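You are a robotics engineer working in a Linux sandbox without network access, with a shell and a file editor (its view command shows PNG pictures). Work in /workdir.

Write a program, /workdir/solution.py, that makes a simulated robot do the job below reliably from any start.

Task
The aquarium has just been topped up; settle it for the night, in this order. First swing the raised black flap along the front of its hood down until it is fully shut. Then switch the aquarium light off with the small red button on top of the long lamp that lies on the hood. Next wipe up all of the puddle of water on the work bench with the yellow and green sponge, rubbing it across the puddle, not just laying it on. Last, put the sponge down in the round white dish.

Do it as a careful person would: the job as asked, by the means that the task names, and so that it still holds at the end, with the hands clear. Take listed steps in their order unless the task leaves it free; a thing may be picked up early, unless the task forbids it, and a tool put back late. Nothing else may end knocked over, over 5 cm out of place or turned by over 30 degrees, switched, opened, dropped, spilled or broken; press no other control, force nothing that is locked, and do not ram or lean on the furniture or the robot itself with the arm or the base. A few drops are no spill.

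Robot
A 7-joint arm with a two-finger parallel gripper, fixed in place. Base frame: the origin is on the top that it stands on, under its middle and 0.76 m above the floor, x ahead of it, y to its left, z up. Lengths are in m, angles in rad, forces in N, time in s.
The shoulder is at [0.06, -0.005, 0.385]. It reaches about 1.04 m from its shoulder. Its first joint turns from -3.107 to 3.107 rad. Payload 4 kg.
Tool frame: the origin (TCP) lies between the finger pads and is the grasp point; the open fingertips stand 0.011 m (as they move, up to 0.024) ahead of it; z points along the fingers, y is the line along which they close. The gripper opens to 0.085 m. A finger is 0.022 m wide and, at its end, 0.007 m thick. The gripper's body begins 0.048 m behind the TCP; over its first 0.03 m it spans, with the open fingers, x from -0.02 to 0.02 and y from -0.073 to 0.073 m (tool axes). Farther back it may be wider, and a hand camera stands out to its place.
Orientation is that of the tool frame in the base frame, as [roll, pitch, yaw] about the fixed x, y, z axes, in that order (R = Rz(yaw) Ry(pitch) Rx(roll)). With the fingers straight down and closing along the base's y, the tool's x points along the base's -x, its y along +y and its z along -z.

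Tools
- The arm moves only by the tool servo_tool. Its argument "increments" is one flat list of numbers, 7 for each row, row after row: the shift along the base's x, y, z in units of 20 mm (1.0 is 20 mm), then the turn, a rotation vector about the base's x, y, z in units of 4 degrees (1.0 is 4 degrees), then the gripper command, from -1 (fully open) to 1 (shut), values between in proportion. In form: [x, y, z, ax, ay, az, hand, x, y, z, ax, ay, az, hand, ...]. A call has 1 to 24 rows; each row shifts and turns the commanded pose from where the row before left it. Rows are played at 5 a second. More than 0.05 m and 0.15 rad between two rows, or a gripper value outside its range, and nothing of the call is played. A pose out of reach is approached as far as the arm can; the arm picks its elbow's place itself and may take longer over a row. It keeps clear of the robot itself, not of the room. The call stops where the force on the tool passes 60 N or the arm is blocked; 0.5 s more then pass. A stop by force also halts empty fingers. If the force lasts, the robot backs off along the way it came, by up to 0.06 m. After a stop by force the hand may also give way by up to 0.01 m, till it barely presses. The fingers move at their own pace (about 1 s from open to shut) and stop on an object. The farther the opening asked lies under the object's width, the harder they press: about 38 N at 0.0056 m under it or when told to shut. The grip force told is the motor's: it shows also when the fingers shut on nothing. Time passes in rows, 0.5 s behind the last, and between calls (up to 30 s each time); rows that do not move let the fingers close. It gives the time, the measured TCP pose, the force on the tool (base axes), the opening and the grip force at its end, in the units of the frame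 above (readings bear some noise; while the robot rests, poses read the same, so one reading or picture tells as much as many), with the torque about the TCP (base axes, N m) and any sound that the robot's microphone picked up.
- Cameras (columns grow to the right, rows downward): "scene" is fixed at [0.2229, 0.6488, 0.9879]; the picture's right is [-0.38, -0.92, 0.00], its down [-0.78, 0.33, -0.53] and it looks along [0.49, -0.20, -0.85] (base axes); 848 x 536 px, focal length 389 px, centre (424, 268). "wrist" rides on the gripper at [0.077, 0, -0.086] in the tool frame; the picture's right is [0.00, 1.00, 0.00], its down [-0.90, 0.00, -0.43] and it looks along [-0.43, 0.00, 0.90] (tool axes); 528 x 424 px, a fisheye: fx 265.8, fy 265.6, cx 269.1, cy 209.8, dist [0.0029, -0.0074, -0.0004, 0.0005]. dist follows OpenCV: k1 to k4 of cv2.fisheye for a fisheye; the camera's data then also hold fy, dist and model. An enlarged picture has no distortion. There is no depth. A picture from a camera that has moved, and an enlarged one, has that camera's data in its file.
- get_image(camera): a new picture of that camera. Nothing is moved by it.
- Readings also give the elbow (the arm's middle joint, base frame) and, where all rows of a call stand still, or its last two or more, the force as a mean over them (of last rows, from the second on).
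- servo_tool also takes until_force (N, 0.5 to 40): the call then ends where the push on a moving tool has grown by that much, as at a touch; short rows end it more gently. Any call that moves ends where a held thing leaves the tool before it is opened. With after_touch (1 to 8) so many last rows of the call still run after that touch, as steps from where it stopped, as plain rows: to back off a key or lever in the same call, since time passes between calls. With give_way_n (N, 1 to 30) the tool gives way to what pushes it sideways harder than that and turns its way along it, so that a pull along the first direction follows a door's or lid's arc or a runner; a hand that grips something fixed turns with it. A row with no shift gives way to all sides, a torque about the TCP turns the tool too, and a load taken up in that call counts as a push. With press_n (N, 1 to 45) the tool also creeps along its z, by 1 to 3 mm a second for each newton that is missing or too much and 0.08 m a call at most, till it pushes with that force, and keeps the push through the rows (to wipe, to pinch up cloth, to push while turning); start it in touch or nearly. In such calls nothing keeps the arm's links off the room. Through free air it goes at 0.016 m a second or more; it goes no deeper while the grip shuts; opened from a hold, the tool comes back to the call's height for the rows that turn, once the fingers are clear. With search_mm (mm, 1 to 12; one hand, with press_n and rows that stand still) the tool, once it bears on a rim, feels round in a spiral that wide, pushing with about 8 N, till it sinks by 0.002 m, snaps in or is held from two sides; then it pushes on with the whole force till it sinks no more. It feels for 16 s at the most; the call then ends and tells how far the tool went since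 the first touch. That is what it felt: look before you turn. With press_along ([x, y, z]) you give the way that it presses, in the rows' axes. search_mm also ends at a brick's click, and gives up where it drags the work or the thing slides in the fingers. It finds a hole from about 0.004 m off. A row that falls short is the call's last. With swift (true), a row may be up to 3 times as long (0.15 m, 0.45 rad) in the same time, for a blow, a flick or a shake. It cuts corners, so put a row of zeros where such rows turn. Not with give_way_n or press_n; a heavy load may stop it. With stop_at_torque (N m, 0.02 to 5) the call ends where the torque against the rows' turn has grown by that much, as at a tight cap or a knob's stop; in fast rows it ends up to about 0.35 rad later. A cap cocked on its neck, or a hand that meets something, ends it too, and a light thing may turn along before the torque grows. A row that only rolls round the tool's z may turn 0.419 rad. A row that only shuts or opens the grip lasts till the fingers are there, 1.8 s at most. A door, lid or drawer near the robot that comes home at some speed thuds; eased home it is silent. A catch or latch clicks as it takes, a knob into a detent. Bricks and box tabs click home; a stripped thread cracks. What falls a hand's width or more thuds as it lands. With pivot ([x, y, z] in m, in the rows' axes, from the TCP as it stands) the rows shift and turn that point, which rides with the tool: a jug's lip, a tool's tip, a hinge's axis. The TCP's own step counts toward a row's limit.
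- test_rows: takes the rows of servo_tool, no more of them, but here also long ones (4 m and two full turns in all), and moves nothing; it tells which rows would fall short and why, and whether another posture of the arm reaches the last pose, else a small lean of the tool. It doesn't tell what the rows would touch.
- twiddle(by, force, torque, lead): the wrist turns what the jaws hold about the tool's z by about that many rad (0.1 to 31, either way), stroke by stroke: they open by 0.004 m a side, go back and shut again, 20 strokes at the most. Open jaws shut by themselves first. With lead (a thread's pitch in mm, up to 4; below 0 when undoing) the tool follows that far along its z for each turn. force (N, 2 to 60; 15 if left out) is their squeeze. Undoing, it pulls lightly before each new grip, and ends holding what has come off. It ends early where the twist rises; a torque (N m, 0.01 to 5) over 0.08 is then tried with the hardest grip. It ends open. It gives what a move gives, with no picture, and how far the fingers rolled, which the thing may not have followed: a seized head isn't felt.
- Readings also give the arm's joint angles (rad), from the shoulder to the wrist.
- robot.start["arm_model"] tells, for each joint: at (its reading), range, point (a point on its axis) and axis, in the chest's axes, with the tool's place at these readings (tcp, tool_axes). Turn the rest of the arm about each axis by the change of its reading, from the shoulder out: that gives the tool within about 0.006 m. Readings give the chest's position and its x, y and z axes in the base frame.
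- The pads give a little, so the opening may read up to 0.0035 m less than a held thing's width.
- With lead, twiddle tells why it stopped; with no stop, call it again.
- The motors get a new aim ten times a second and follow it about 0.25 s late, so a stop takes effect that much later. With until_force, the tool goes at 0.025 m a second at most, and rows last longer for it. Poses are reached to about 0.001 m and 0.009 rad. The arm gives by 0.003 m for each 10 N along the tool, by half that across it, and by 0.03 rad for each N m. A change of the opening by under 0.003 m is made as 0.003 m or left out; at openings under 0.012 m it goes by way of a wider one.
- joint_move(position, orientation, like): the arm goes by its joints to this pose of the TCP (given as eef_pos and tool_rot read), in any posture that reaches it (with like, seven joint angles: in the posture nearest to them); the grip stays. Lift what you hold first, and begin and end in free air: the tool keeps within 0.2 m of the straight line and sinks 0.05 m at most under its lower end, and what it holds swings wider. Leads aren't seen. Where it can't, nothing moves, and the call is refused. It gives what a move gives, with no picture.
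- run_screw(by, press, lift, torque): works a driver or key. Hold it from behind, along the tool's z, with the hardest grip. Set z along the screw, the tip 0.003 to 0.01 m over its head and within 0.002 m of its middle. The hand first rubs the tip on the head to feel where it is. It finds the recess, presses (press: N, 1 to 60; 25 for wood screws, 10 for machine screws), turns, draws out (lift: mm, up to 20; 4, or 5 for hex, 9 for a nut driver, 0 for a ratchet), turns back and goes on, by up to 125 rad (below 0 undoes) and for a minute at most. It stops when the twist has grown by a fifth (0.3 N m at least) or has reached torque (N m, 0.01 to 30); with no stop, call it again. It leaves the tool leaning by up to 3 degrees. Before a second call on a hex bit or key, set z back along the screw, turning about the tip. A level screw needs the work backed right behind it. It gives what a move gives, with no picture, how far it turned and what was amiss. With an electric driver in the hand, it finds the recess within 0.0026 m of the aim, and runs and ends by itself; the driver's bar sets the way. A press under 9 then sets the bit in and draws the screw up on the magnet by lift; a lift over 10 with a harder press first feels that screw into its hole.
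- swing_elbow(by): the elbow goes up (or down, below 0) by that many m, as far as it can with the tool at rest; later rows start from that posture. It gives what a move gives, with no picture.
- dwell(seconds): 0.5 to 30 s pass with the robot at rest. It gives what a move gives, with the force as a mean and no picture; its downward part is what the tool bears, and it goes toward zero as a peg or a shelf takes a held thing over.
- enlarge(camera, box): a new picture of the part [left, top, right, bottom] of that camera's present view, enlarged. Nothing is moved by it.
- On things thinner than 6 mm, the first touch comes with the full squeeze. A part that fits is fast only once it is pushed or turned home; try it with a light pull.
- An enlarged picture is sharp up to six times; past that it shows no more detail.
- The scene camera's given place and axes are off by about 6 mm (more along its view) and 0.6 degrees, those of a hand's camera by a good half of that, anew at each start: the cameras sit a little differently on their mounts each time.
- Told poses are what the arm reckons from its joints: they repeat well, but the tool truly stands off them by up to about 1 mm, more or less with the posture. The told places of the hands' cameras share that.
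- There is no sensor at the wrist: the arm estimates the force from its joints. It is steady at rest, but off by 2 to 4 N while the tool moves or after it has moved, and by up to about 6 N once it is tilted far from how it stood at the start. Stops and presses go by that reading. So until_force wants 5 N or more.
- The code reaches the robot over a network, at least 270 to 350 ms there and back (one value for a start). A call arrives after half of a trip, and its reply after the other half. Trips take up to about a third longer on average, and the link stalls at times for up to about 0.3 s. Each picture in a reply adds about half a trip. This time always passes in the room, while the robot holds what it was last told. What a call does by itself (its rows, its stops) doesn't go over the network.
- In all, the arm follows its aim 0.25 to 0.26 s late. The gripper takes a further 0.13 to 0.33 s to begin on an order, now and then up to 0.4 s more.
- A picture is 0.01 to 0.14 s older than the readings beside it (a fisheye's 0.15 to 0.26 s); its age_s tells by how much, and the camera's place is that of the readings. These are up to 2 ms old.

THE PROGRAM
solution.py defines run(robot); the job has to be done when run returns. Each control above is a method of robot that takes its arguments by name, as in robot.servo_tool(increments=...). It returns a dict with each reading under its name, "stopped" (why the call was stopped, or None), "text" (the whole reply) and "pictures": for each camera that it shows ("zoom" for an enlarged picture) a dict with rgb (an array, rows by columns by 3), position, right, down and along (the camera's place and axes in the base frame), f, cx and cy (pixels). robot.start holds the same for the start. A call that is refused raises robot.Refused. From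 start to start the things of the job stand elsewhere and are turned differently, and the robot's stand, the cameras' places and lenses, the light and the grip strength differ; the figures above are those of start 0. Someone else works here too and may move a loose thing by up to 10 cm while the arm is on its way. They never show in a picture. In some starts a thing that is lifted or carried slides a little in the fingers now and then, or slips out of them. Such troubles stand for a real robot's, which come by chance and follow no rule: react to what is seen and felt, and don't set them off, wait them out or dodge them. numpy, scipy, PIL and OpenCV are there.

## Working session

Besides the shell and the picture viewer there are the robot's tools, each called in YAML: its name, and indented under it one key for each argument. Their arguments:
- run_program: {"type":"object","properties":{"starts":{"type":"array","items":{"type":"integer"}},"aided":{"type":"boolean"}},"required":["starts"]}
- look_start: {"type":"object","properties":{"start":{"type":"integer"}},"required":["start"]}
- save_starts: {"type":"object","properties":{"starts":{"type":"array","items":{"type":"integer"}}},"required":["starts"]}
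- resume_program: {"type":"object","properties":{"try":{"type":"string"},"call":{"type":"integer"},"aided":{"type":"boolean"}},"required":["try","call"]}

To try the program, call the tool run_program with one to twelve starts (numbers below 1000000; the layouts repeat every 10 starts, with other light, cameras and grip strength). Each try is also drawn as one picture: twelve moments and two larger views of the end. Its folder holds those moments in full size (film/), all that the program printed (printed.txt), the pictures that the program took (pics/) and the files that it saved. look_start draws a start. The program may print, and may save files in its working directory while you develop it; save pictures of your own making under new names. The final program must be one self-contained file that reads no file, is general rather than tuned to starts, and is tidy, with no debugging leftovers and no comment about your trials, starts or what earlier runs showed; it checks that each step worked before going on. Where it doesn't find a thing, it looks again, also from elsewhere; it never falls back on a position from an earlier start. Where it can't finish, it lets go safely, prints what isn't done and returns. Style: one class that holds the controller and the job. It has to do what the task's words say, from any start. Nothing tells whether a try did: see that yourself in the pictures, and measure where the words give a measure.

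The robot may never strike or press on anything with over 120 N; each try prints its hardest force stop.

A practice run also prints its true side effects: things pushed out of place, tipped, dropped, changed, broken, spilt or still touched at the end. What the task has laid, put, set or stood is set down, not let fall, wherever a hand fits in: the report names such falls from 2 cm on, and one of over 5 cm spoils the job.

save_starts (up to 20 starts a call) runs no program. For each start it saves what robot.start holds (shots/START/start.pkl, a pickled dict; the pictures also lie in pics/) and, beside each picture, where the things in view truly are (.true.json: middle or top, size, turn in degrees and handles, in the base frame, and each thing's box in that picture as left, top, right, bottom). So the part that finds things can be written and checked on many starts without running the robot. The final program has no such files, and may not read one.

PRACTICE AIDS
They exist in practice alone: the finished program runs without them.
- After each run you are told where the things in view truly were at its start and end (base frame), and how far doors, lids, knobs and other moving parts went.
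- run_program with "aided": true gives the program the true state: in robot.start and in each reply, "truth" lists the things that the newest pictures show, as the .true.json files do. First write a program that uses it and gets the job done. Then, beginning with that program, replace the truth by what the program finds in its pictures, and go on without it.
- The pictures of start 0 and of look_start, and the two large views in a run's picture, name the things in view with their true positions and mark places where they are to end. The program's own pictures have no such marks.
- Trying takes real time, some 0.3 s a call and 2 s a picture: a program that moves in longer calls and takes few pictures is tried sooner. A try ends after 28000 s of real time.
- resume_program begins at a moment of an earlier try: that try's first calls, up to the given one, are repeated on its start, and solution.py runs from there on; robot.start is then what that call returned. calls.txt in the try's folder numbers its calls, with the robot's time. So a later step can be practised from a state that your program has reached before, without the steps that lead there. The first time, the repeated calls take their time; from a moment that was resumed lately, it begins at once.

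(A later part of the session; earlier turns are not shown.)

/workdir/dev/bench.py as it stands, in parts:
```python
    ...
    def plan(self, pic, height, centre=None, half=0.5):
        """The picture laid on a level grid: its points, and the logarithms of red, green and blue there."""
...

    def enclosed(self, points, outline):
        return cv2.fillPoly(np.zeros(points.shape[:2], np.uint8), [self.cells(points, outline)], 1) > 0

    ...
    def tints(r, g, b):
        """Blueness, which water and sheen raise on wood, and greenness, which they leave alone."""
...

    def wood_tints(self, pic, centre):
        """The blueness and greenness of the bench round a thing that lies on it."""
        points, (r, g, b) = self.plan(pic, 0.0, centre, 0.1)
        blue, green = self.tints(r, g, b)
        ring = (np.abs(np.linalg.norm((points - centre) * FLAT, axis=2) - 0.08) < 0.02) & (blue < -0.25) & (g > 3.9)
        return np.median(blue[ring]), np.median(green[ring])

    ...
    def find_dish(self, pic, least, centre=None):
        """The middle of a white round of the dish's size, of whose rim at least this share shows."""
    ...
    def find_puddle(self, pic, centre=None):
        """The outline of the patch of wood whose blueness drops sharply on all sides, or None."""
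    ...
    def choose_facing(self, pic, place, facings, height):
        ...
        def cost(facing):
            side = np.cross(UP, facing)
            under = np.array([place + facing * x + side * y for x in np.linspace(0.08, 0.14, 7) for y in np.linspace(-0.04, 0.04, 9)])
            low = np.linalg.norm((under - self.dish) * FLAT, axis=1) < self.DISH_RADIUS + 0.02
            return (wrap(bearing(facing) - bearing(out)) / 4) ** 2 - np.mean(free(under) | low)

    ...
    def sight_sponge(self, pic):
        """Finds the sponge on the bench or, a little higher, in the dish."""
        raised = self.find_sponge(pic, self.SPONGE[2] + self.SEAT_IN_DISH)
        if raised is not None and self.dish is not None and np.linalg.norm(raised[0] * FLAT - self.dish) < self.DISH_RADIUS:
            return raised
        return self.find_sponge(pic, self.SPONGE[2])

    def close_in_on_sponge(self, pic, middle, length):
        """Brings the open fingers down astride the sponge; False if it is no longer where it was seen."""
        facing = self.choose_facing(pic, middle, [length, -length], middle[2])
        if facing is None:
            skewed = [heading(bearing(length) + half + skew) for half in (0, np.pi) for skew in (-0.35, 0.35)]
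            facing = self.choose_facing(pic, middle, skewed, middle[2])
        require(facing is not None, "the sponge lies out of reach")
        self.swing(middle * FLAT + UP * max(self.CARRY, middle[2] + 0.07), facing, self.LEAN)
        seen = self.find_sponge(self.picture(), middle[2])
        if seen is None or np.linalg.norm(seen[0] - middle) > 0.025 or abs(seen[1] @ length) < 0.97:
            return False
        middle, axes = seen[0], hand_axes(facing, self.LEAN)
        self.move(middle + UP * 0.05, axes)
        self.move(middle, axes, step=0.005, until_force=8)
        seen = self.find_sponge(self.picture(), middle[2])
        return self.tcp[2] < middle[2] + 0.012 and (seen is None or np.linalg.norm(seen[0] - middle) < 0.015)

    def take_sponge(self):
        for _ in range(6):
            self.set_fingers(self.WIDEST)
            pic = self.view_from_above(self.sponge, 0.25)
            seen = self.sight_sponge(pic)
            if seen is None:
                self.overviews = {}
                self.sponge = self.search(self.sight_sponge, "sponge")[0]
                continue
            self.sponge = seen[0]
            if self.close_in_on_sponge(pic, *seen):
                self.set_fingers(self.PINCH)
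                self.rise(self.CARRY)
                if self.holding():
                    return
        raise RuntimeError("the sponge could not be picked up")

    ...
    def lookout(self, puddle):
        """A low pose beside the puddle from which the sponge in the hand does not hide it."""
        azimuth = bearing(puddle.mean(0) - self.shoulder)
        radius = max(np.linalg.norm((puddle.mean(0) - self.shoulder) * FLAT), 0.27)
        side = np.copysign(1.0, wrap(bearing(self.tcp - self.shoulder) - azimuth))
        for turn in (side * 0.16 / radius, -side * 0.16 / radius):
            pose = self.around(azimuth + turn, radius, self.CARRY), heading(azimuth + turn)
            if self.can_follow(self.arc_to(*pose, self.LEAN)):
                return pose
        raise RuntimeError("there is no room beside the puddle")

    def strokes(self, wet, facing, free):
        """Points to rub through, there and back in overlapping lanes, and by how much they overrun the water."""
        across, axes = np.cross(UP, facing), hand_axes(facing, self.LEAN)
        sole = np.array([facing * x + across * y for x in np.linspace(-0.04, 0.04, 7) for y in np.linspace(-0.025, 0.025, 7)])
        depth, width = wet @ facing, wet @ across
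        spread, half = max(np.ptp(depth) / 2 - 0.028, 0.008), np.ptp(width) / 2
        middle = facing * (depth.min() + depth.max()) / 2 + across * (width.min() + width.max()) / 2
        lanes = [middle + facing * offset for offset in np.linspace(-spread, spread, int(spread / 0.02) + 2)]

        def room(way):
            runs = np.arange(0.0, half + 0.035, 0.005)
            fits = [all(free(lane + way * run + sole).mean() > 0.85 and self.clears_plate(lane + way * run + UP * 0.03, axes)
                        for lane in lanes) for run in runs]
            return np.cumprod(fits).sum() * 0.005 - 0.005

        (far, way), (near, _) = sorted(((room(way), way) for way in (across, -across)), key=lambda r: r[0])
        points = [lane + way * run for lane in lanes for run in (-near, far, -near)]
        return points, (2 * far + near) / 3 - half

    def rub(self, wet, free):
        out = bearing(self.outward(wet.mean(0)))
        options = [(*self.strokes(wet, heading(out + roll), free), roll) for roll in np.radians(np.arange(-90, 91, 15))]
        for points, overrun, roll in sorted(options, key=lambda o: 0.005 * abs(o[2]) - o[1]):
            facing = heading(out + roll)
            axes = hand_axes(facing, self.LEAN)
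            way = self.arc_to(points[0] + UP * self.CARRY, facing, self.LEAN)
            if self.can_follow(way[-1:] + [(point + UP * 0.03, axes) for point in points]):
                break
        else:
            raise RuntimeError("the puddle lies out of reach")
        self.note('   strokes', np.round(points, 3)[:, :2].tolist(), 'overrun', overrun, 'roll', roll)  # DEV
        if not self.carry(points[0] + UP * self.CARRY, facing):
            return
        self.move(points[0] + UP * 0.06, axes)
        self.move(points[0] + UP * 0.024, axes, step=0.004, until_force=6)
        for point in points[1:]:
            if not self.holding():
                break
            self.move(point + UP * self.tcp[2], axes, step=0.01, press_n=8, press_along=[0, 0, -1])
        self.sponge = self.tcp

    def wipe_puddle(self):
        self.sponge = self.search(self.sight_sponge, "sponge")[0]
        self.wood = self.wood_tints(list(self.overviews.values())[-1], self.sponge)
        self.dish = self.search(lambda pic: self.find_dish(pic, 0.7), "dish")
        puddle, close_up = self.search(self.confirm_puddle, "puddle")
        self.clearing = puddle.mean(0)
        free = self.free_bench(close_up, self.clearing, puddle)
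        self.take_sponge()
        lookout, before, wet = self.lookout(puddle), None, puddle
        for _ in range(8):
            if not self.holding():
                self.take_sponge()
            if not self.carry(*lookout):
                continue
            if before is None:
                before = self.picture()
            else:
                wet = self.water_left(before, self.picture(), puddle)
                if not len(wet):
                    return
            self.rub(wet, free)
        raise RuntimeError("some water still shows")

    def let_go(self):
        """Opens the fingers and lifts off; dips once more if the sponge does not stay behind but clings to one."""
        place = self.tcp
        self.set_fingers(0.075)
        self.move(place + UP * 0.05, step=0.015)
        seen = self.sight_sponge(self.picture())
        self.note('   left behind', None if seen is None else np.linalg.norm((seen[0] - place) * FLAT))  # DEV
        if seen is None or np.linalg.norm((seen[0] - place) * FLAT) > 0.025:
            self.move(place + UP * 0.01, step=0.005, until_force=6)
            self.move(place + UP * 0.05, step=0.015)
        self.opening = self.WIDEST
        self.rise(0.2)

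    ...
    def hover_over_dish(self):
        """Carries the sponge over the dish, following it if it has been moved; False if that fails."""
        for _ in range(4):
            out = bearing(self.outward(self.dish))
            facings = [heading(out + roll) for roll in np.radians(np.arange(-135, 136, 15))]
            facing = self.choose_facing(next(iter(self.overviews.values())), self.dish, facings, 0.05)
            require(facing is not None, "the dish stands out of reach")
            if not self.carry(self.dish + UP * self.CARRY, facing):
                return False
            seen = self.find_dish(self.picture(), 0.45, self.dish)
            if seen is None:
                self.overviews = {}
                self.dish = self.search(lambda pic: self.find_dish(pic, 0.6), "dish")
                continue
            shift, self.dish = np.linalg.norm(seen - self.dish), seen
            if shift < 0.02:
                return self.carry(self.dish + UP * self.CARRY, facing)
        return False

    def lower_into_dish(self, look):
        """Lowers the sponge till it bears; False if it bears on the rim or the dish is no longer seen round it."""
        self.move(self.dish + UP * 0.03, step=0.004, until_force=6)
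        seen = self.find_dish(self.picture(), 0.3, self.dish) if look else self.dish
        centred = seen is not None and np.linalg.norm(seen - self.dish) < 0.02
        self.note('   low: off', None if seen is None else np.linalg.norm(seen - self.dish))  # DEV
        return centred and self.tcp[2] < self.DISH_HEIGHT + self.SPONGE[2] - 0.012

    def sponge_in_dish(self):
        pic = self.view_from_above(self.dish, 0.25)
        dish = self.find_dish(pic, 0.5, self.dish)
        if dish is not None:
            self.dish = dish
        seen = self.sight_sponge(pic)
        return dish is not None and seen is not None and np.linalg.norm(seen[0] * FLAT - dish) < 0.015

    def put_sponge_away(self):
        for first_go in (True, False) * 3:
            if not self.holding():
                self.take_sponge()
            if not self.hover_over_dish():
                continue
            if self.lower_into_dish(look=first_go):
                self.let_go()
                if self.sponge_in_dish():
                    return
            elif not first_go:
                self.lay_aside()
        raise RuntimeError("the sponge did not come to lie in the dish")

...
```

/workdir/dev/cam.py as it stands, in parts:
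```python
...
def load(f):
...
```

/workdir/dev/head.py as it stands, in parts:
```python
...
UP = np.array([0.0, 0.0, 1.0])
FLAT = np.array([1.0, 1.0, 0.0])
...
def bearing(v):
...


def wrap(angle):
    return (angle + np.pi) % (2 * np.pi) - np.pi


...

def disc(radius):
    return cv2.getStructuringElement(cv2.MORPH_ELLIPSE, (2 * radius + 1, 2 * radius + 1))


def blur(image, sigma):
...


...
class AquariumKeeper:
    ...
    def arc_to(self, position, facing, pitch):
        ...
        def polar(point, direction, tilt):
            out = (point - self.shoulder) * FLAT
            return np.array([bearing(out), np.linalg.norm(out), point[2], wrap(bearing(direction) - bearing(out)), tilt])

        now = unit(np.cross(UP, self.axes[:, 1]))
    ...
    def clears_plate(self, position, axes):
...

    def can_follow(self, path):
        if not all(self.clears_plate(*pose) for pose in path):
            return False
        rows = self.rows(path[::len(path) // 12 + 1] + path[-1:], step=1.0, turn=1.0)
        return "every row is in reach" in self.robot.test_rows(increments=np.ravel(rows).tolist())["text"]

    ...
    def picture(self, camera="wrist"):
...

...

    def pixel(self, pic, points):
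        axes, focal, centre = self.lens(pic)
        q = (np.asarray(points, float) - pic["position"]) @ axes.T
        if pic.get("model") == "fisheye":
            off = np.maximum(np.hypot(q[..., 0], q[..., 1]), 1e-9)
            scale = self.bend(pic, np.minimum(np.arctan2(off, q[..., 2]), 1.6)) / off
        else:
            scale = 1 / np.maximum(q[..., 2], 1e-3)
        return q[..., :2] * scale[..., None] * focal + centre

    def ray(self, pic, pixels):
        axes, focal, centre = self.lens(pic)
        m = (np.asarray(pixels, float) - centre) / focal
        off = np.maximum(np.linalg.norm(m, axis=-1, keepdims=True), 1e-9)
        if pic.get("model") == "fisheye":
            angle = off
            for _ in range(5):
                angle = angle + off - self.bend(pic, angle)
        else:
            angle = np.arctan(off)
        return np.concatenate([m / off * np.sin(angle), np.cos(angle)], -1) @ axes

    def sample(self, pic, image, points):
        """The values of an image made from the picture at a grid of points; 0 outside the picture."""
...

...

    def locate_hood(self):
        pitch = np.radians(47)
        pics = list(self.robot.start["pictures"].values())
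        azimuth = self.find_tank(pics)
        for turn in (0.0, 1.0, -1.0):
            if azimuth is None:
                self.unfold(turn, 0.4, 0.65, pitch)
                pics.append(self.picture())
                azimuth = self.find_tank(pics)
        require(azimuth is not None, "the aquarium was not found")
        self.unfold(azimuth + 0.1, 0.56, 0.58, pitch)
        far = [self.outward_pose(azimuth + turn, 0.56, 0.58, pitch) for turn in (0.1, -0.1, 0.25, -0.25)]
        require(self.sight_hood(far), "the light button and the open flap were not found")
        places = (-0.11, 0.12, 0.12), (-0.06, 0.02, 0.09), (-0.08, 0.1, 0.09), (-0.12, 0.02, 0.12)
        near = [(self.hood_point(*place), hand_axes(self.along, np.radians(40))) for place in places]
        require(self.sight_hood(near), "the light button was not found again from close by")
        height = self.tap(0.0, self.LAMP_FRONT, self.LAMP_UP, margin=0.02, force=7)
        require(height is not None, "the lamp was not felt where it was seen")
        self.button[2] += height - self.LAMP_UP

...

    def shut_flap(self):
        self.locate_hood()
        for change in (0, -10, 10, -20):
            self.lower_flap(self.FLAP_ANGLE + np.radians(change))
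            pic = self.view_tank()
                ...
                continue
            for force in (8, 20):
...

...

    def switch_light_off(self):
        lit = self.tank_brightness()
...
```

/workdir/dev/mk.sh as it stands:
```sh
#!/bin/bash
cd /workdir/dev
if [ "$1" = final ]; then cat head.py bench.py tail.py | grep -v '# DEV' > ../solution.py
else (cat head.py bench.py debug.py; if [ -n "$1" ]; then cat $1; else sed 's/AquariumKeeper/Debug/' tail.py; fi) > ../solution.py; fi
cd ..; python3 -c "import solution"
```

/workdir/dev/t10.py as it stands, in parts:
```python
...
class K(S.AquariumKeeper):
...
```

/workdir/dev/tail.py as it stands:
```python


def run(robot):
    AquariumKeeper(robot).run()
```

```bash
cd /workdir; python3 - <<'E'
h=open('dev/head.py').read(); b=open('dev/bench.py').read()
def sub(s,a,c):
    assert s.count(a)==1,(s.count(a),a); return s.replace(a,c)
h=sub(h,'''            return np.array([bearing(out), np.linalg.norm(out), point[2], wrap(bearing(direction) - bearing(out)), tilt])
''','''            roll = wrap(bearing(direction) - bearing(out))
            return np.array([bearing(out), np.linalg.norm(out), point[2], roll, tilt])
''')
h=sub(h,'''def disc(radius):''','''def patch(facing, length, width, count):
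    """A level grid of offsets over a rectangle, with `count` of them across it."""
    side = np.cross(UP, facing)
    return np.array([facing * x + side * y for x in np.linspace(-length / 2, length / 2, 7)
                     for y in np.linspace(-width / 2, width / 2, count)])


def disc(radius):''')
b=sub(b,'''            side = np.cross(UP, facing)
            under = np.array([place + facing * x + side * y for x in np.linspace(0.08, 0.14, 7) for y in np.linspace(-0.04, 0.04, 9)])
''','''            under = place + facing * 0.11 + patch(facing, 0.06, 0.08, 9)
''')
b=sub(b,'''        if raised is not None and self.dish is not None and np.linalg.norm(raised[0] * FLAT - self.dish) < self.DISH_RADIUS:
            return raised
''','''        if raised is not None and self.dish is not None and apart(raised[0], self.dish) < self.DISH_RADIUS:
            return raised
''')
h=sub(h,'''def wrap(angle):''','''def apart(a, b):
    """The level distance between two points."""
    return np.linalg.norm((a - b) * FLAT, axis=-1)


def wrap(angle):''')
b=sub(b,"low = np.linalg.norm((under - self.dish) * FLAT, axis=1) <","low = apart(under, self.dish) <")
b=sub(b,"np.abs(np.linalg.norm((points - centre) * FLAT, axis=2) - 0.08)","np.abs(apart(points, centre) - 0.08)")
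b=sub(b,"max(np.linalg.norm((puddle.mean(0) - self.shoulder) * FLAT), 0.27)","max(apart(puddle.mean(0), self.shoulder), 0.27)")
b=sub(b,"if seen is None or np.linalg.norm((seen[0] - place) * FLAT) > 0.025:","if seen is None or apart(seen[0], place) > 0.025:")
b=sub(b,"if seen is None or np.linalg.norm(seen[0] - middle) > 0.025","if seen is None or apart(seen[0], middle) > 0.025")
b=sub(b,"(seen is None or np.linalg.norm(seen[0] - middle) < 0.015)","(seen is None or apart(seen[0], middle) < 0.015)")
b=sub(b,"shift, self.dish = np.linalg.norm(seen - self.dish), seen","shift, self.dish = apart(seen, self.dish), seen")
b=sub(b,"centred = seen is not None and np.linalg.norm(seen - self.dish) < 0.02","centred = seen is not None and apart(seen, self.dish) < 0.02")
b=sub(b,"np.linalg.norm(seen[0] * FLAT - dish) < 0.015","apart(seen[0], dish) < 0.015")
b=sub(b,'''        sole = np.array([facing * x + across * y for x in np.linspace(-0.04, 0.04, 7) for y in np.linspace(-0.025, 0.025, 7)])
''','''        sole = patch(facing, 0.08, 0.05, 7)
''')
b=sub(b,'''        def room(way):
            runs = np.arange(0.0, half + 0.035, 0.005)
            fits = [all(free(lane + way * run + sole).mean() > 0.85 and self.clears_plate(lane + way * run + UP * 0.03, axes)
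                        for lane in lanes) for run in runs]
            return np.cumprod(fits).sum() * 0.005 - 0.005
''','''        def fits(point):
            return free(point + sole).mean() > 0.85 and self.clears_plate(point + UP * 0.03, axes)

        def room(way):
            runs = np.arange(0.0, half + 0.035, 0.005)
            return np.cumprod([all(fits(lane + way * run) for lane in lanes) for run in runs]).sum() * 0.005 - 0.005
''')
# docstrings
for s,name,doc in (
 ('h','def can_follow(self, path):','Whether all these poses are in reach and keep the hand off the base plate.'),
 ('h','def locate_hood(self):','Finds the button and the hood\'s directions from afar and from close by, and the hood\'s height by touch.'),
 ('h','def shut_flap(self):','Lowers the flap until the lit opening is covered and the flap is felt to lie flat.'),
 ('h','def switch_light_off(self):','Presses the button, harder if need be, until the tank has gone dark.'),
 ('h','def pixel(self, pic, points):','Where these points show in the picture.'),
 ('h','def ray(self, pic, pixels):','The directions in which these pixels look.'),
 ('b','def take_sponge(self):','Picks the sponge up from wherever it now lies.'),
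 ('b','def rub(self, wet, free):','Presses the sponge on the bench beside the wet places and rubs it across them.'),
 ('b','def wipe_puddle(self):','Rubs until the puddle\'s place, seen before and after from the same pose, shows no more water.'),
 ('b','def put_sponge_away(self):','Sets the sponge in the dish, with a fresh grip if it twice fails to go in.'),
 ('b','def enclosed(self, points, outline):','The cells of a grid that lie inside an outline.'),
):
    new=name+'\n        """'+doc+'"""'
    if s=='h': h=sub(h,name,new)
    else: b=sub(b,name,new)
open('dev/head.py','w').write(h); open('dev/bench.py','w').write(b)
E
dev/mk.sh final; awk 'length>120{print NR": "length": "$0}' solution.py; grep -n -e note -e DEV -e 'open(' -e truth solution.py; wc -l solution.py; cp solution.py dev/final_v2.py; md5sum solution.py
```

```text
662:        """Carries the sponge there; if it slips out on the way, notes where that was and returns False."""
846 solution.py
dd52e9797a3cb064230e21138a0a24f2  solution.py
```

run_program:
  starts: [3100,4211,5322,6433,7544,8655,9766,10877,11988,13099]

```text
start 3100: the program ran to its end; ended at 142 s after 78 calls; force stops 0; side effects: none; picture: runs/029_start3100/film.png
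truly, at the start (base frame, m): feeding flap middle [0.876, 0.365, 0.373], turned to 85.0 degrees (shut 0.0, open 100.0); strip light button middle [0.814, 0.192, 0.385], slid to -0.0 (shut 0.0, open 0.003); sponge middle [0.391, -0.08, 0.016]; plastic dish middle [0.502, -0.163, 0.025], turned -135.0 degrees
truly, at the end (base frame, m): feeding flap middle [0.85, 0.39, 0.332], turned to -0.0 degrees (shut 0.0, open 100.0); strip light button middle [0.814, 0.192, 0.385], slid to -0.0 (shut 0.0, open 0.003); sponge middle [0.501, -0.162, 0.036]; plastic dish middle [0.502, -0.162, 0.025], turned -135.0 degrees; strip light plug middle [0.593, -0.31, 0.14], turned -135.0 degrees; lid middle [0.417, -0.29, 0.104], turned -135.0 degrees; filter plug middle [0.515, -0.387, 0.14], turned -135.0 degrees; fish flakes middle [0.417, -0.29, 0.055], turned -135.0 degrees; postcard middle [0.742, -0.176, 0.414], turned -135.0 degrees
truly, parts that move: feeding flap turns from 0 (shut) to 100 (open) degrees: 85 at the start, -0 to 85 on the way, -0 at the end; strip light button slides from 0 (shut) to 3 (open) mm: -0 at the start, -0 to 2.1 on the way, -0 at the end; filter button slides from 0 (shut) to 3 (open) mm: -0 at the start, -0 to -0 on the way, -0 at the end
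Flap shut, light off, puddle wiped up, sponge in the dish.

start 4211: the program ran to its end; ended at 142 s after 78 calls; force stops 0; side effects: none; picture: runs/029_start4211/film.png
truly, at the start (base frame, m): feeding flap middle [0.876, 0.364, 0.373], turned to 85.0 degrees (shut 0.0, open 100.0); sponge middle [0.397, -0.086, 0.016]; plastic dish middle [0.502, -0.163, 0.025], turned -135.0 degrees
truly, at the end (base frame, m): feeding flap middle [0.85, 0.39, 0.332], turned to -0.0 degrees (shut 0.0, open 100.0); sponge middle [0.501, -0.16, 0.035]; plastic dish middle [0.502, -0.162, 0.025], turned -135.0 degrees; strip light plug middle [0.593, -0.31, 0.14], turned -135.0 degrees; lid middle [0.417, -0.29, 0.104], turned -135.0 degrees; filter plug middle [0.515, -0.388, 0.14], turned -135.0 degrees; fish flakes middle [0.417, -0.29, 0.055], turned -135.0 degrees; postcard middle [0.742, -0.176, 0.414], turned -135.0 degrees
truly, parts that move: feeding flap turns from 0 (shut) to 100 (open) degrees: 85 at the start, -0 to 85 on the way, -0 at the end; strip light button slides from 0 (shut) to 3 (open) mm: -0 at the start, -0 to 1.7 on the way, -0 at the end; filter button slides from 0 (shut) to 3 (open) mm: -0 at the start, -0 to -0 on the way, -0 at the end
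Flap shut, light off, puddle wiped up, sponge in the dish.

start 5322: the program ran to its end; ended at 140 s after 78 calls; force stops 0; side effects: none; picture: runs/029_start5322/film.png
truly, at the start (base frame, m): feeding flap middle [0.877, -0.362, 0.373], turned to 85.0 degrees (shut 0.0, open 100.0); sponge middle [0.159, -0.21, 0.016]; plastic dish middle [0.251, -0.452, 0.025], turned -99.0 degrees; postcard middle [0.4, -0.65, 0.414], turned 180.0 degrees
truly, at the end (base frame, m): feeding flap middle [0.877, -0.326, 0.332], turned to -0.0 degrees (shut 0.0, open 100.0); strip light button middle [0.711, -0.441, 0.385], slid to -0.0 (shut 0.0, open 0.003); sponge middle [0.25, -0.452, 0.035]; plastic dish middle [0.25, -0.452, 0.025], turned -99.0 degrees; strip light plug middle [0.2, -0.638, 0.14], turned 180.0 degrees; lid middle [0.09, -0.5, 0.104], turned 180.0 degrees; filter plug middle [0.09, -0.638, 0.14], turned 180.0 degrees; fish flakes middle [0.09, -0.5, 0.055], turned 180.0 degrees; postcard middle [0.4, -0.65, 0.414], turned 180.0 degrees
truly, parts that move: feeding flap turns from 0 (shut) to 100 (open) degrees: 85 at the start, -0 to 85 on the way, -0 at the end; strip light button slides from 0 (shut) to 3 (open) mm: -0 at the start, -0 to 1.7 on the way, -0 at the end; filter button slides from 0 (shut) to 3 (open) mm: -0 at the start, -0 to -0 on the way, -0 at the end; left bench drawer slides from 0 (shut) to 320 (open) mm: 0 at the start, 0 to 0 on the way, 0 at the end
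Flap shut, light off, puddle wiped up, sponge in the dish.

start 6433: the program ran to its end; ended at 136 s after 78 calls; force stops 0; side effects: none; picture: runs/029_start6433/film.png
truly, at the start (base frame, m): feeding flap middle [0.362, 0.827, 0.373], turned to 85.0 degrees (shut 0.0, open 100.0); strip light button middle [0.44, 0.661, 0.385], slid to -0.0 (shut 0.0, open 0.003); sponge middle [0.312, 0.132, 0.016]; plastic dish middle [0.47, 0.19, 0.025], turned -90.0 degrees; book middle [0.55, -0.197, 0.672], turned -90.0 degrees; postcard middle [0.65, 0.35, 0.414], turned -90.0 degrees; book middle [0.55, -0.23, 0.68], turned -90.0 degrees
truly, at the end (base frame, m): feeding flap middle [0.326, 0.827, 0.332], turned to -0.0 degrees (shut 0.0, open 100.0); strip light button middle [0.441, 0.661, 0.385], slid to -0.0 (shut 0.0, open 0.003); sponge middle [0.464, 0.191, 0.035]; plastic dish middle [0.467, 0.19, 0.025], turned -90.0 degrees; strip light plug middle [0.638, 0.15, 0.14], turned -90.0 degrees; lid middle [0.5, 0.04, 0.104], turned -90.0 degrees; filter plug middle [0.638, 0.04, 0.14], turned -90.0 degrees; fish flakes middle [0.5, 0.04, 0.055], turned -90.0 degrees; postcard middle [0.65, 0.35, 0.414], turned -90.0 degrees
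truly, parts that move: feeding flap turns from 0 (shut) to 100 (open) degrees: 85 at the start, -0 to 85 on the way, -0 at the end; strip light button slides from 0 (shut) to 3 (open) mm: -0 at the start, -0 to 2 on the way, -0 at the end; filter button slides from 0 (shut) to 3 (open) mm: -0 at the start, -0 to -0 on the way, -0 at the end
Flap shut, light off, puddle wiped up, sponge in the dish.

start 7544: the program ran to its end; ended at 150 s after 78 calls; force stops 0; side effects: none; picture: runs/029_start7544/film.png
truly, at the start (base frame, m): feeding flap middle [0.877, -0.362, 0.373], turned to 85.0 degrees (shut 0.0, open 100.0); strip light button middle [0.711, -0.44, 0.385], slid to -0.0 (shut 0.0, open 0.003); sponge middle [0.175, -0.314, 0.016]; plastic dish middle [0.297, -0.469, 0.025], turned 86.0 degrees; book middle [-0.147, -0.55, 0.672], turned 180.0 degrees; postcard middle [0.4, -0.65, 0.414], turned -180.0 degrees; book middle [-0.18, -0.55, 0.68], turned 180.0 degrees
truly, at the end (base frame, m): feeding flap middle [0.877, -0.326, 0.332], turned to -0.0 degrees (shut 0.0, open 100.0); strip light button middle [0.711, -0.44, 0.385], slid to -0.0 (shut 0.0, open 0.003); sponge middle [0.301, -0.47, 0.035]; plastic dish middle [0.299, -0.469, 0.025], turned 86.0 degrees; strip light plug middle [0.2, -0.638, 0.14], turned 180.0 degrees; lid middle [0.09, -0.5, 0.104], turned 180.0 degrees; postcard middle [0.4, -0.65, 0.414], turned -180.0 degrees; filter plug middle [0.09, -0.638, 0.14], turned 180.0 degrees; fish flakes middle [0.09, -0.5, 0.055], turned 180.0 degrees
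truly, parts that move: feeding flap turns from 0 (shut) to 100 (open) degrees: 85 at the start, -0 to 85 on the way, -0 at the end; strip light button slides from 0 (shut) to 3 (open) mm: -0 at the start, -0 to 0.8 on the way, -0 at the end; filter button slides from 0 (shut) to 3 (open) mm: -0 at the start, -0 to -0 on the way, -0 at the end
Flap shut, light off, puddle wiped up, sponge in the dish.

start 8655: the program ran to its end; ended at 139 s after 78 calls; force stops 0; side effects: none; picture: runs/029_start8655/film.png
truly, at the start (base frame, m): feeding flap middle [0.876, 0.365, 0.373], turned to 85.0 degrees (shut 0.0, open 100.0); strip light button middle [0.814, 0.192, 0.385], slid to -0.0 (shut 0.0, open 0.003); sponge middle [0.357, -0.112, 0.016]; plastic dish middle [0.502, -0.163, 0.025], turned -135.0 degrees
truly, at the end (base frame, m): feeding flap middle [0.85, 0.39, 0.332], turned to -0.0 degrees (shut 0.0, open 100.0); strip light button middle [0.814, 0.192, 0.385], slid to -0.0 (shut 0.0, open 0.003); sponge middle [0.5, -0.161, 0.036]; plastic dish middle [0.502, -0.162, 0.025], turned -135.0 degrees; strip light plug middle [0.593, -0.31, 0.14], turned -135.0 degrees; lid middle [0.417, -0.29, 0.104], turned -135.0 degrees; filter plug middle [0.515, -0.387, 0.14], turned -135.0 degrees; fish flakes middle [0.417, -0.29, 0.055], turned -135.0 degrees; postcard middle [0.742, -0.176, 0.414], turned -135.0 degrees
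truly, parts that move: feeding flap turns from 0 (shut) to 100 (open) degrees: 85 at the start, -0 to 85 on the way, -0 at the end; strip light button slides from 0 (shut) to 3 (open) mm: -0 at the start, -0 to 2 on the way, -0 at the end; filter button slides from 0 (shut) to 3 (open) mm: -0 at the start, -0 to -0 on the way, -0 at the end
Flap shut, light off, puddle wiped up, sponge in the dish.

start 9766: the program ran to its end; ended at 149 s after 84 calls; force stops 0; side effects: none; picture: runs/029_start9766/film.png
truly, at the start (base frame, m): feeding flap middle [0.876, 0.365, 0.373], turned to 85.0 degrees (shut 0.0, open 100.0); strip light button middle [0.814, 0.192, 0.385], slid to -0.0 (shut 0.0, open 0.003); sponge middle [0.346, -0.097, 0.016]; plastic dish middle [0.493, -0.162, 0.025], turned -52.0 degrees
truly, at the end (base frame, m): feeding flap middle [0.85, 0.39, 0.332], turned to -0.0 degrees (shut 0.0, open 100.0); strip light button middle [0.814, 0.192, 0.385], slid to -0.0 (shut 0.0, open 0.003); sponge middle [0.493, -0.161, 0.036]; plastic dish middle [0.493, -0.162, 0.025], turned -52.0 degrees; strip light plug middle [0.593, -0.31, 0.14], turned -135.0 degrees; lid middle [0.417, -0.29, 0.104], turned -135.0 degrees; filter plug middle [0.515, -0.387, 0.14], turned -135.0 degrees; fish flakes middle [0.417, -0.29, 0.055], turned -135.0 degrees; postcard middle [0.742, -0.176, 0.414], turned -135.0 degrees
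truly, parts that move: feeding flap turns from 0 (shut) to 100 (open) degrees: 85 at the start, -0 to 85 on the way, -0 at the end; strip light button slides from 0 (shut) to 3 (open) mm: -0 at the start, -0 to 1.8 on the way, -0 at the end; filter button slides from 0 (shut) to 3 (open) mm: -0 at the start, -0 to -0 on the way, -0 at the end
Flap shut, light off, puddle wiped up, sponge in the dish.

start 10877: the program ran to its end; ended at 140 s after 78 calls; force stops 0; side effects: none; picture: runs/029_start10877/film.png
truly, at the start (base frame, m): feeding flap middle [0.876, 0.365, 0.373], turned to 85.0 degrees (shut 0.0, open 100.0); sponge middle [0.358, -0.113, 0.016]; plastic dish middle [0.502, -0.163, 0.025], turned -135.0 degrees
truly, at the end (base frame, m): feeding flap middle [0.85, 0.39, 0.332], turned to -0.0 degrees (shut 0.0, open 100.0); sponge middle [0.501, -0.164, 0.036]; plastic dish middle [0.502, -0.163, 0.025], turned -135.0 degrees; strip light plug middle [0.593, -0.31, 0.14], turned -135.0 degrees; lid middle [0.417, -0.29, 0.104], turned -135.0 degrees; filter plug middle [0.515, -0.387, 0.14], turned -135.0 degrees; fish flakes middle [0.417, -0.29, 0.055], turned -135.0 degrees; postcard middle [0.742, -0.176, 0.414], turned -135.0 degrees
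truly, parts that move: feeding flap turns from 0 (shut) to 100 (open) degrees: 85 at the start, -0 to 85 on the way, -0 at the end; strip light button slides from 0 (shut) to 3 (open) mm: -0 at the start, -0 to 1.3 on the way, -0 at the end; filter button slides from 0 (shut) to 3 (open) mm: -0 at the start, -0 to -0 on the way, -0 at the end
Flap shut, light off, puddle wiped up, sponge in the dish.

start 11988: the program ran to its end; ended at 146 s after 84 calls; force stops 0; side effects: none; picture: runs/029_start11988/film.png
truly, at the start (base frame, m): feeding flap middle [0.877, -0.362, 0.373], turned to 85.0 degrees (shut 0.0, open 100.0); strip light button middle [0.711, -0.44, 0.385], slid to -0.0 (shut 0.0, open 0.003); sponge middle [0.191, -0.294, 0.016]; plastic dish middle [0.281, -0.463, 0.025], turned -99.0 degrees
truly, at the end (base frame, m): feeding flap middle [0.877, -0.326, 0.332], turned to -0.0 degrees (shut 0.0, open 100.0); strip light button middle [0.711, -0.441, 0.385], slid to -0.0 (shut 0.0, open 0.003); sponge middle [0.281, -0.46, 0.035]; plastic dish middle [0.28, -0.461, 0.025], turned -99.0 degrees; strip light plug middle [0.2, -0.638, 0.14], turned 180.0 degrees; lid middle [0.09, -0.5, 0.104], turned 180.0 degrees; fish flakes middle [0.09, -0.5, 0.055], turned 180.0 degrees; filter plug middle [0.09, -0.638, 0.14], turned 180.0 degrees; postcard middle [0.4, -0.65, 0.414], turned 180.0 degrees
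truly, parts that move: feeding flap turns from 0 (shut) to 100 (open) degrees: 85 at the start, -0 to 85 on the way, -0 at the end; strip light button slides from 0 (shut) to 3 (open) mm: -0 at the start, -0 to 1.2 on the way, -0 at the end; filter button slides from 0 (shut) to 3 (open) mm: -0 at the start, -0 to -0 on the way, -0 at the end
Flap shut, light off, puddle wiped up, sponge in the dish.

start 13099: the program ran to its end; ended at 141 s after 78 calls; force stops 0; side effects: none; picture: runs/029_start13099/film.png
truly, at the start (base frame, m): feeding flap middle [0.362, 0.827, 0.373], turned to 85.0 degrees (shut 0.0, open 100.0); strip light button middle [0.44, 0.661, 0.385], slid to -0.0 (shut 0.0, open 0.003); sponge middle [0.336, 0.159, 0.016]; plastic dish middle [0.47, 0.19, 0.025], turned -90.0 degrees
truly, at the end (base frame, m): feeding flap middle [0.326, 0.827, 0.332], turned to -0.0 degrees (shut 0.0, open 100.0); strip light button middle [0.441, 0.661, 0.385], slid to -0.0 (shut 0.0, open 0.003); sponge middle [0.466, 0.188, 0.036]; plastic dish middle [0.468, 0.189, 0.025], turned -89.0 degrees; strip light plug middle [0.638, 0.15, 0.14], turned -90.0 degrees; lid middle [0.5, 0.04, 0.104], turned -90.0 degrees; filter plug middle [0.638, 0.04, 0.14], turned -90.0 degrees; fish flakes middle [0.5, 0.04, 0.055], turned -90.0 degrees; postcard middle [0.65, 0.35, 0.414], turned -90.0 degrees
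truly, parts that move: feeding flap turns from 0 (shut) to 100 (open) degrees: 85 at the start, -0 to 85 on the way, -0 at the end; strip light button slides from 0 (shut) to 3 (open) mm: -0 at the start, -0 to 1.2 on the way, -0 at the end; filter button slides from 0 (shut) to 3 (open) mm: -0 at the start, -0 to -0 on the way, -0 at the end
Flap shut, light off, puddle wiped up, sponge in the dish.
```

```bash
cd /workdir; for s in 9766 11988; do echo $s; tail -19 runs/029_start$s/calls.txt | awk '{printf "%s:%s ",$2,substr($4,1,5)}'; echo; done; ls runs/029_start3100/film; python3 - <<'E'
import sys,glob,json; sys.path.insert(0,'dev')
import cv2,numpy as np
rows=[]
for r in sorted(glob.glob('runs/029_start*'),key=lambda r:int(r.split('start')[1])):
    fs=sorted(glob.glob(r+'/pics/*_wrist.png'))
    # pictures in order: start, 2 far, 2 near, flap check, lit, dark, overview, puddle, sponge x3, before, after, ...
    pick=[fs[6],fs[7],fs[13],fs[14],fs[-1]]
    row=np.hstack([cv2.resize(cv2.imread(f),(200,160),interpolation=cv2.INTER_AREA) for f in pick])
    cv2.putText(row,r.split('start')[1],(4,16),0,0.6,(0,255,255),2); rows.append(row)
cv2.imwrite('v/a.png',np.hstack([np.vstack(rows[:5]),np.vstack(rows[5:])]))
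E
```

```text
9766
122.7:get_i 123.2:test_ 125.3:servo 125.6:get_i 127.0:servo 131.8:servo 132.1:get_i 132.6:test_ 133.8:servo 134.9:servo 135.2:get_i 136.4:servo 140.8:servo 142.9:servo 144.6:servo 144.9:get_i 146.6:servo 148.0:servo 148.3:get_i 
11988
119.7:get_i 120.2:test_ 122.4:servo 122.8:get_i 124.0:servo 129.0:servo 129.3:get_i 129.9:test_ 131.1:servo 132.1:servo 132.5:get_i 133.7:servo 138.6:servo 140.6:servo 142.2:servo 142.5:get_i 144.1:servo 145.6:servo 145.9:get_i 
00_0s.png
01_14s.png
02_26s.png
03_37s.png
04_49s.png
05_60s.png
06_79s.png
07_91s.png
08_102s.png
09_120s.png
10_133s.png
11_142s.png
```

View /workdir/v/a.png

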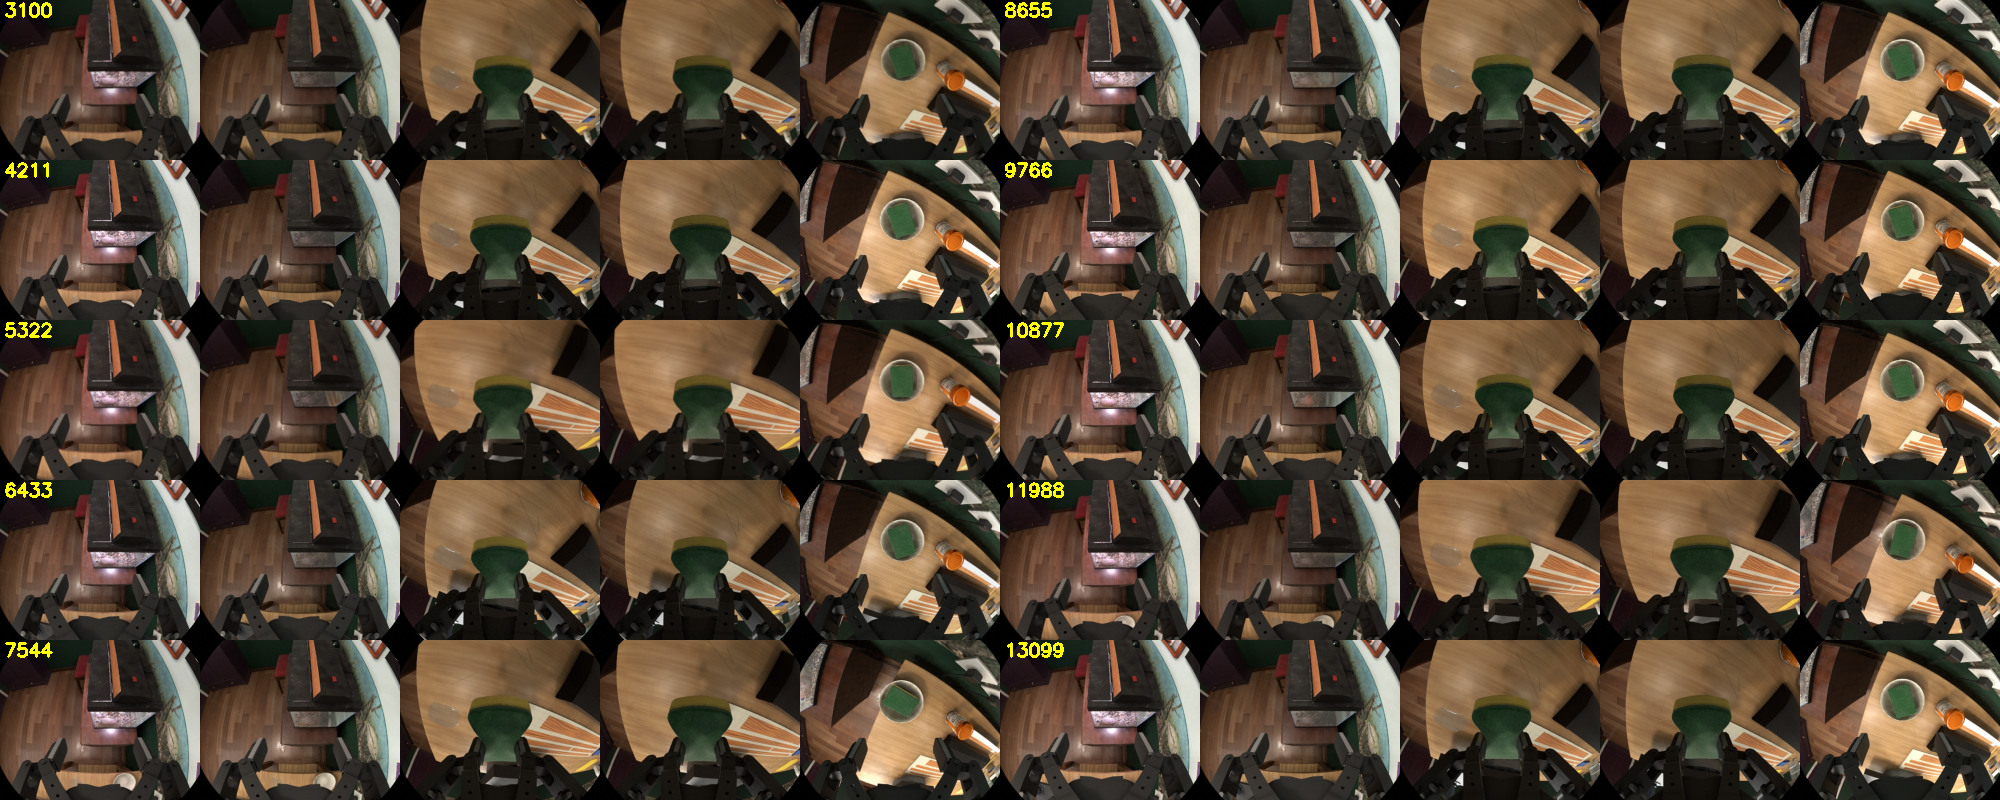

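```bash
cd /workdir; cat > dev/t13.py <<'E'
from t10 import *
tiles=[]
for r in sorted(glob.glob('/workdir/runs/029_start*'),key=lambda r:int(r.split('start')[1])):
    fs=sorted(glob.glob(r+'/pics/*_wrist.png')); k=K(); ov=load(fs[8])
    k.wood=k.wood_tints(ov,k.sight_sponge(ov)[0]); c=k.find_puddle(load(fs[9]),k.find_puddle(ov).mean(0)).mean(0)
    col=[]
    for f in (fs[13],fs[14]):
        pic=load(f); s=np.arange(-.08,.08,.0008); x,y=np.meshgrid(c[0]+s,c[1]+s)
        col.append(np.clip(k.sample(pic,pic['rgb'],np.dstack([x,y,0*x]))[...,::-1]*1.3,0,255).astype(np.uint8))
    tiles.append(np.vstack(col))
    dish=k.find_dish(load(fs[15]),0.45,k.find_dish(ov,0.7)); low=load(fs[16])
    res=[(t,k.find_dish(low,t,dish)) for t in (0.5,0.4,0.3,0.0)]; t,p=next((t,p) for t,p in res if p is not None)
    print(r.split('start')[1],'low look: score >',t,'off',round(float(apart(p,dish)),3))
cv2.imwrite('/workdir/v/a.png',np.hstack(tiles))
E
cd dev; python3 t13.py
```

```text
3100 low look: score > 0.3 off 0.004
4211 low look: score > 0.4 off 0.002
5322 low look: score > 0.4 off 0.002
6433 low look: score > 0.4 off 0.006
7544 low look: score > 0.4 off 0.002
8655 low look: score > 0.5 off 0.002
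9766 low look: score > 0.3 off 0.23
10877 low look: score > 0.4 off 0.003
11988 low look: score > 0.4 off 0.096
13099 low look: score > 0.4 off 0.006
```

View /workdir/v/a.png

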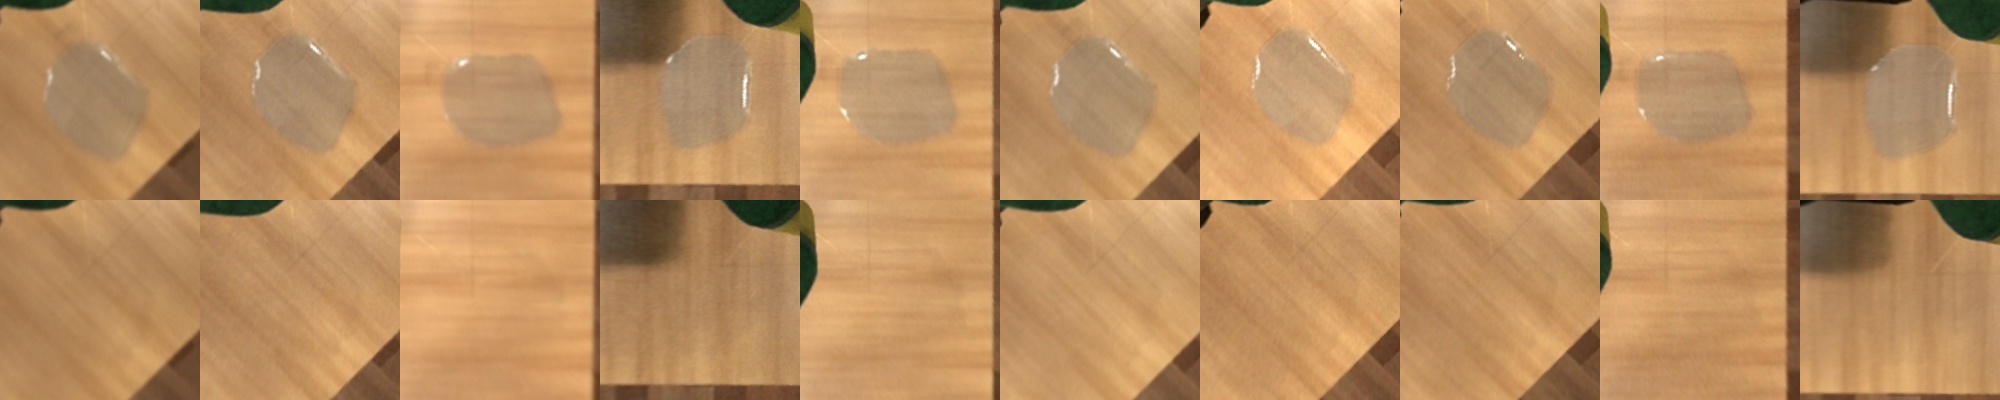

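```bash
cd /workdir; cat > dev/t14.py <<'E'
from t10 import *
def scores(k,pic,centre):
    points,(r,g,b)=k.plan(pic,k.DISH_HEIGHT,centre,0.2); blue,green=k.tints(r,g,b)
    white=(blue>k.wood[0]+0.33)&(green<0.12)&(g>4.2); steps=np.arange(-42,43)*k.CELL; score=np.zeros(white.shape)
    for scale in (0.94,1.0,1.06):
        beyond=np.hypot(*np.meshgrid(steps,steps))-k.DISH_RADIUS*scale
        inner,outer=np.abs(beyond+0.007)<0.005,np.abs(beyond-0.007)<0.005
        score=np.maximum(score,blur(cv2.filter2D(white.astype(np.float32),-1,inner/inner.sum()-outer/outer.sum()),1.0))
    d=apart(points,centre); return '%.2f/%.2f'%(score[d<0.02].max(),score[d>0.04].max())
for r in sorted(glob.glob('/workdir/runs/029_start*'),key=lambda r:int(r.split('start')[1])):
    fs=sorted(glob.glob(r+'/pics/*_wrist.png')); k=K(); ov=load(fs[8])
    k.wood=k.wood_tints(ov,k.sight_sponge(ov)[0]); dish=k.find_dish(ov,0.7)
    print(r.split('start')[1],'true/false: hover',scores(k,load(fs[15]),dish),'low',scores(k,load(fs[16]),dish),'end',scores(k,load(fs[-1]),dish))
E
cd dev; python3 t14.py
```

```text
3100 true/false: hover 0.71/0.40 low 0.40/0.34 end 0.83/0.27
4211 true/false: hover 0.64/0.43 low 0.42/0.32 end 0.89/0.31
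5322 true/false: hover 0.68/0.29 low 0.49/0.29 end 0.82/0.58
6433 true/false: hover 0.63/0.26 low 0.48/0.32 end 0.88/0.30
7544 true/false: hover 0.62/0.14 low 0.43/0.19 end 0.82/0.29
8655 true/false: hover 0.68/0.39 low 0.51/0.36 end 0.87/0.30
9766 true/false: hover 0.61/0.48 low 0.38/0.40 end 0.90/0.29
10877 true/false: hover 0.69/0.39 low 0.43/0.31 end 0.88/0.28
11988 true/false: hover 0.65/0.62 low 0.46/0.50 end 0.73/0.48
13099 true/false: hover 0.67/0.26 low 0.50/0.34 end 0.89/0.37
```

```bash
cd /workdir; cat > dev/t15.py <<'E'
from t10 import *
rows=[]
for s,i in ((11988,15),(9766,15),(5322,-1)):
    r=f'/workdir/runs/029_start{s}'; fs=sorted(glob.glob(r+'/pics/*_wrist.png')); k=K(); ov=load(fs[8])
    k.wood=k.wood_tints(ov,k.sight_sponge(ov)[0]); dish=k.find_dish(ov,0.7); pic=load(fs[i])
    points,(R,g,b)=k.plan(pic,k.DISH_HEIGHT,dish,0.2); blue,green=k.tints(R,g,b)
    white=(blue>k.wood[0]+0.33)&(green<0.12)&(g>4.2)
    rgb=k.sample(pic,pic['rgb'],points)[...,::-1]
    rows.append(np.hstack([rgb,np.dstack([white*255]*3).astype(np.uint8),cv2.applyColorMap(np.clip((blue-k.wood[0])*300,0,255).astype(np.uint8),cv2.COLORMAP_JET)]))
    d=apart(points,dish); print(s,k.wood,'dish blue-wood',np.percentile((blue-k.wood[0])[white&(d<0.06)],[5,25,50,95]),'other',np.percentile((blue-k.wood[0])[white&(d>0.075)&(d<0.16)],[5,50,75,95]))
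cv2.imwrite('/workdir/v/a.png',cv2.resize(np.vstack(rows),None,fx=1.5,fy=1.5))
E
cd dev; python3 t15.py
```

```text
11988 (np.float32(-0.70187783), np.float32(-0.03947985)) dish blue-wood [0.397 0.44  0.465 0.499] other [0.371 0.444 0.491 0.566]
9766 (np.float32(-0.72957706), np.float32(-0.030708551)) dish blue-wood [0.37  0.434 0.448 0.48 ] other [0.347 0.46  0.478 0.539]
5322 (np.float32(-0.6625829), np.float32(-0.03990352)) dish blue-wood [0.334 0.35  0.368 0.436] other [0.337 0.378 0.388 0.419]
```

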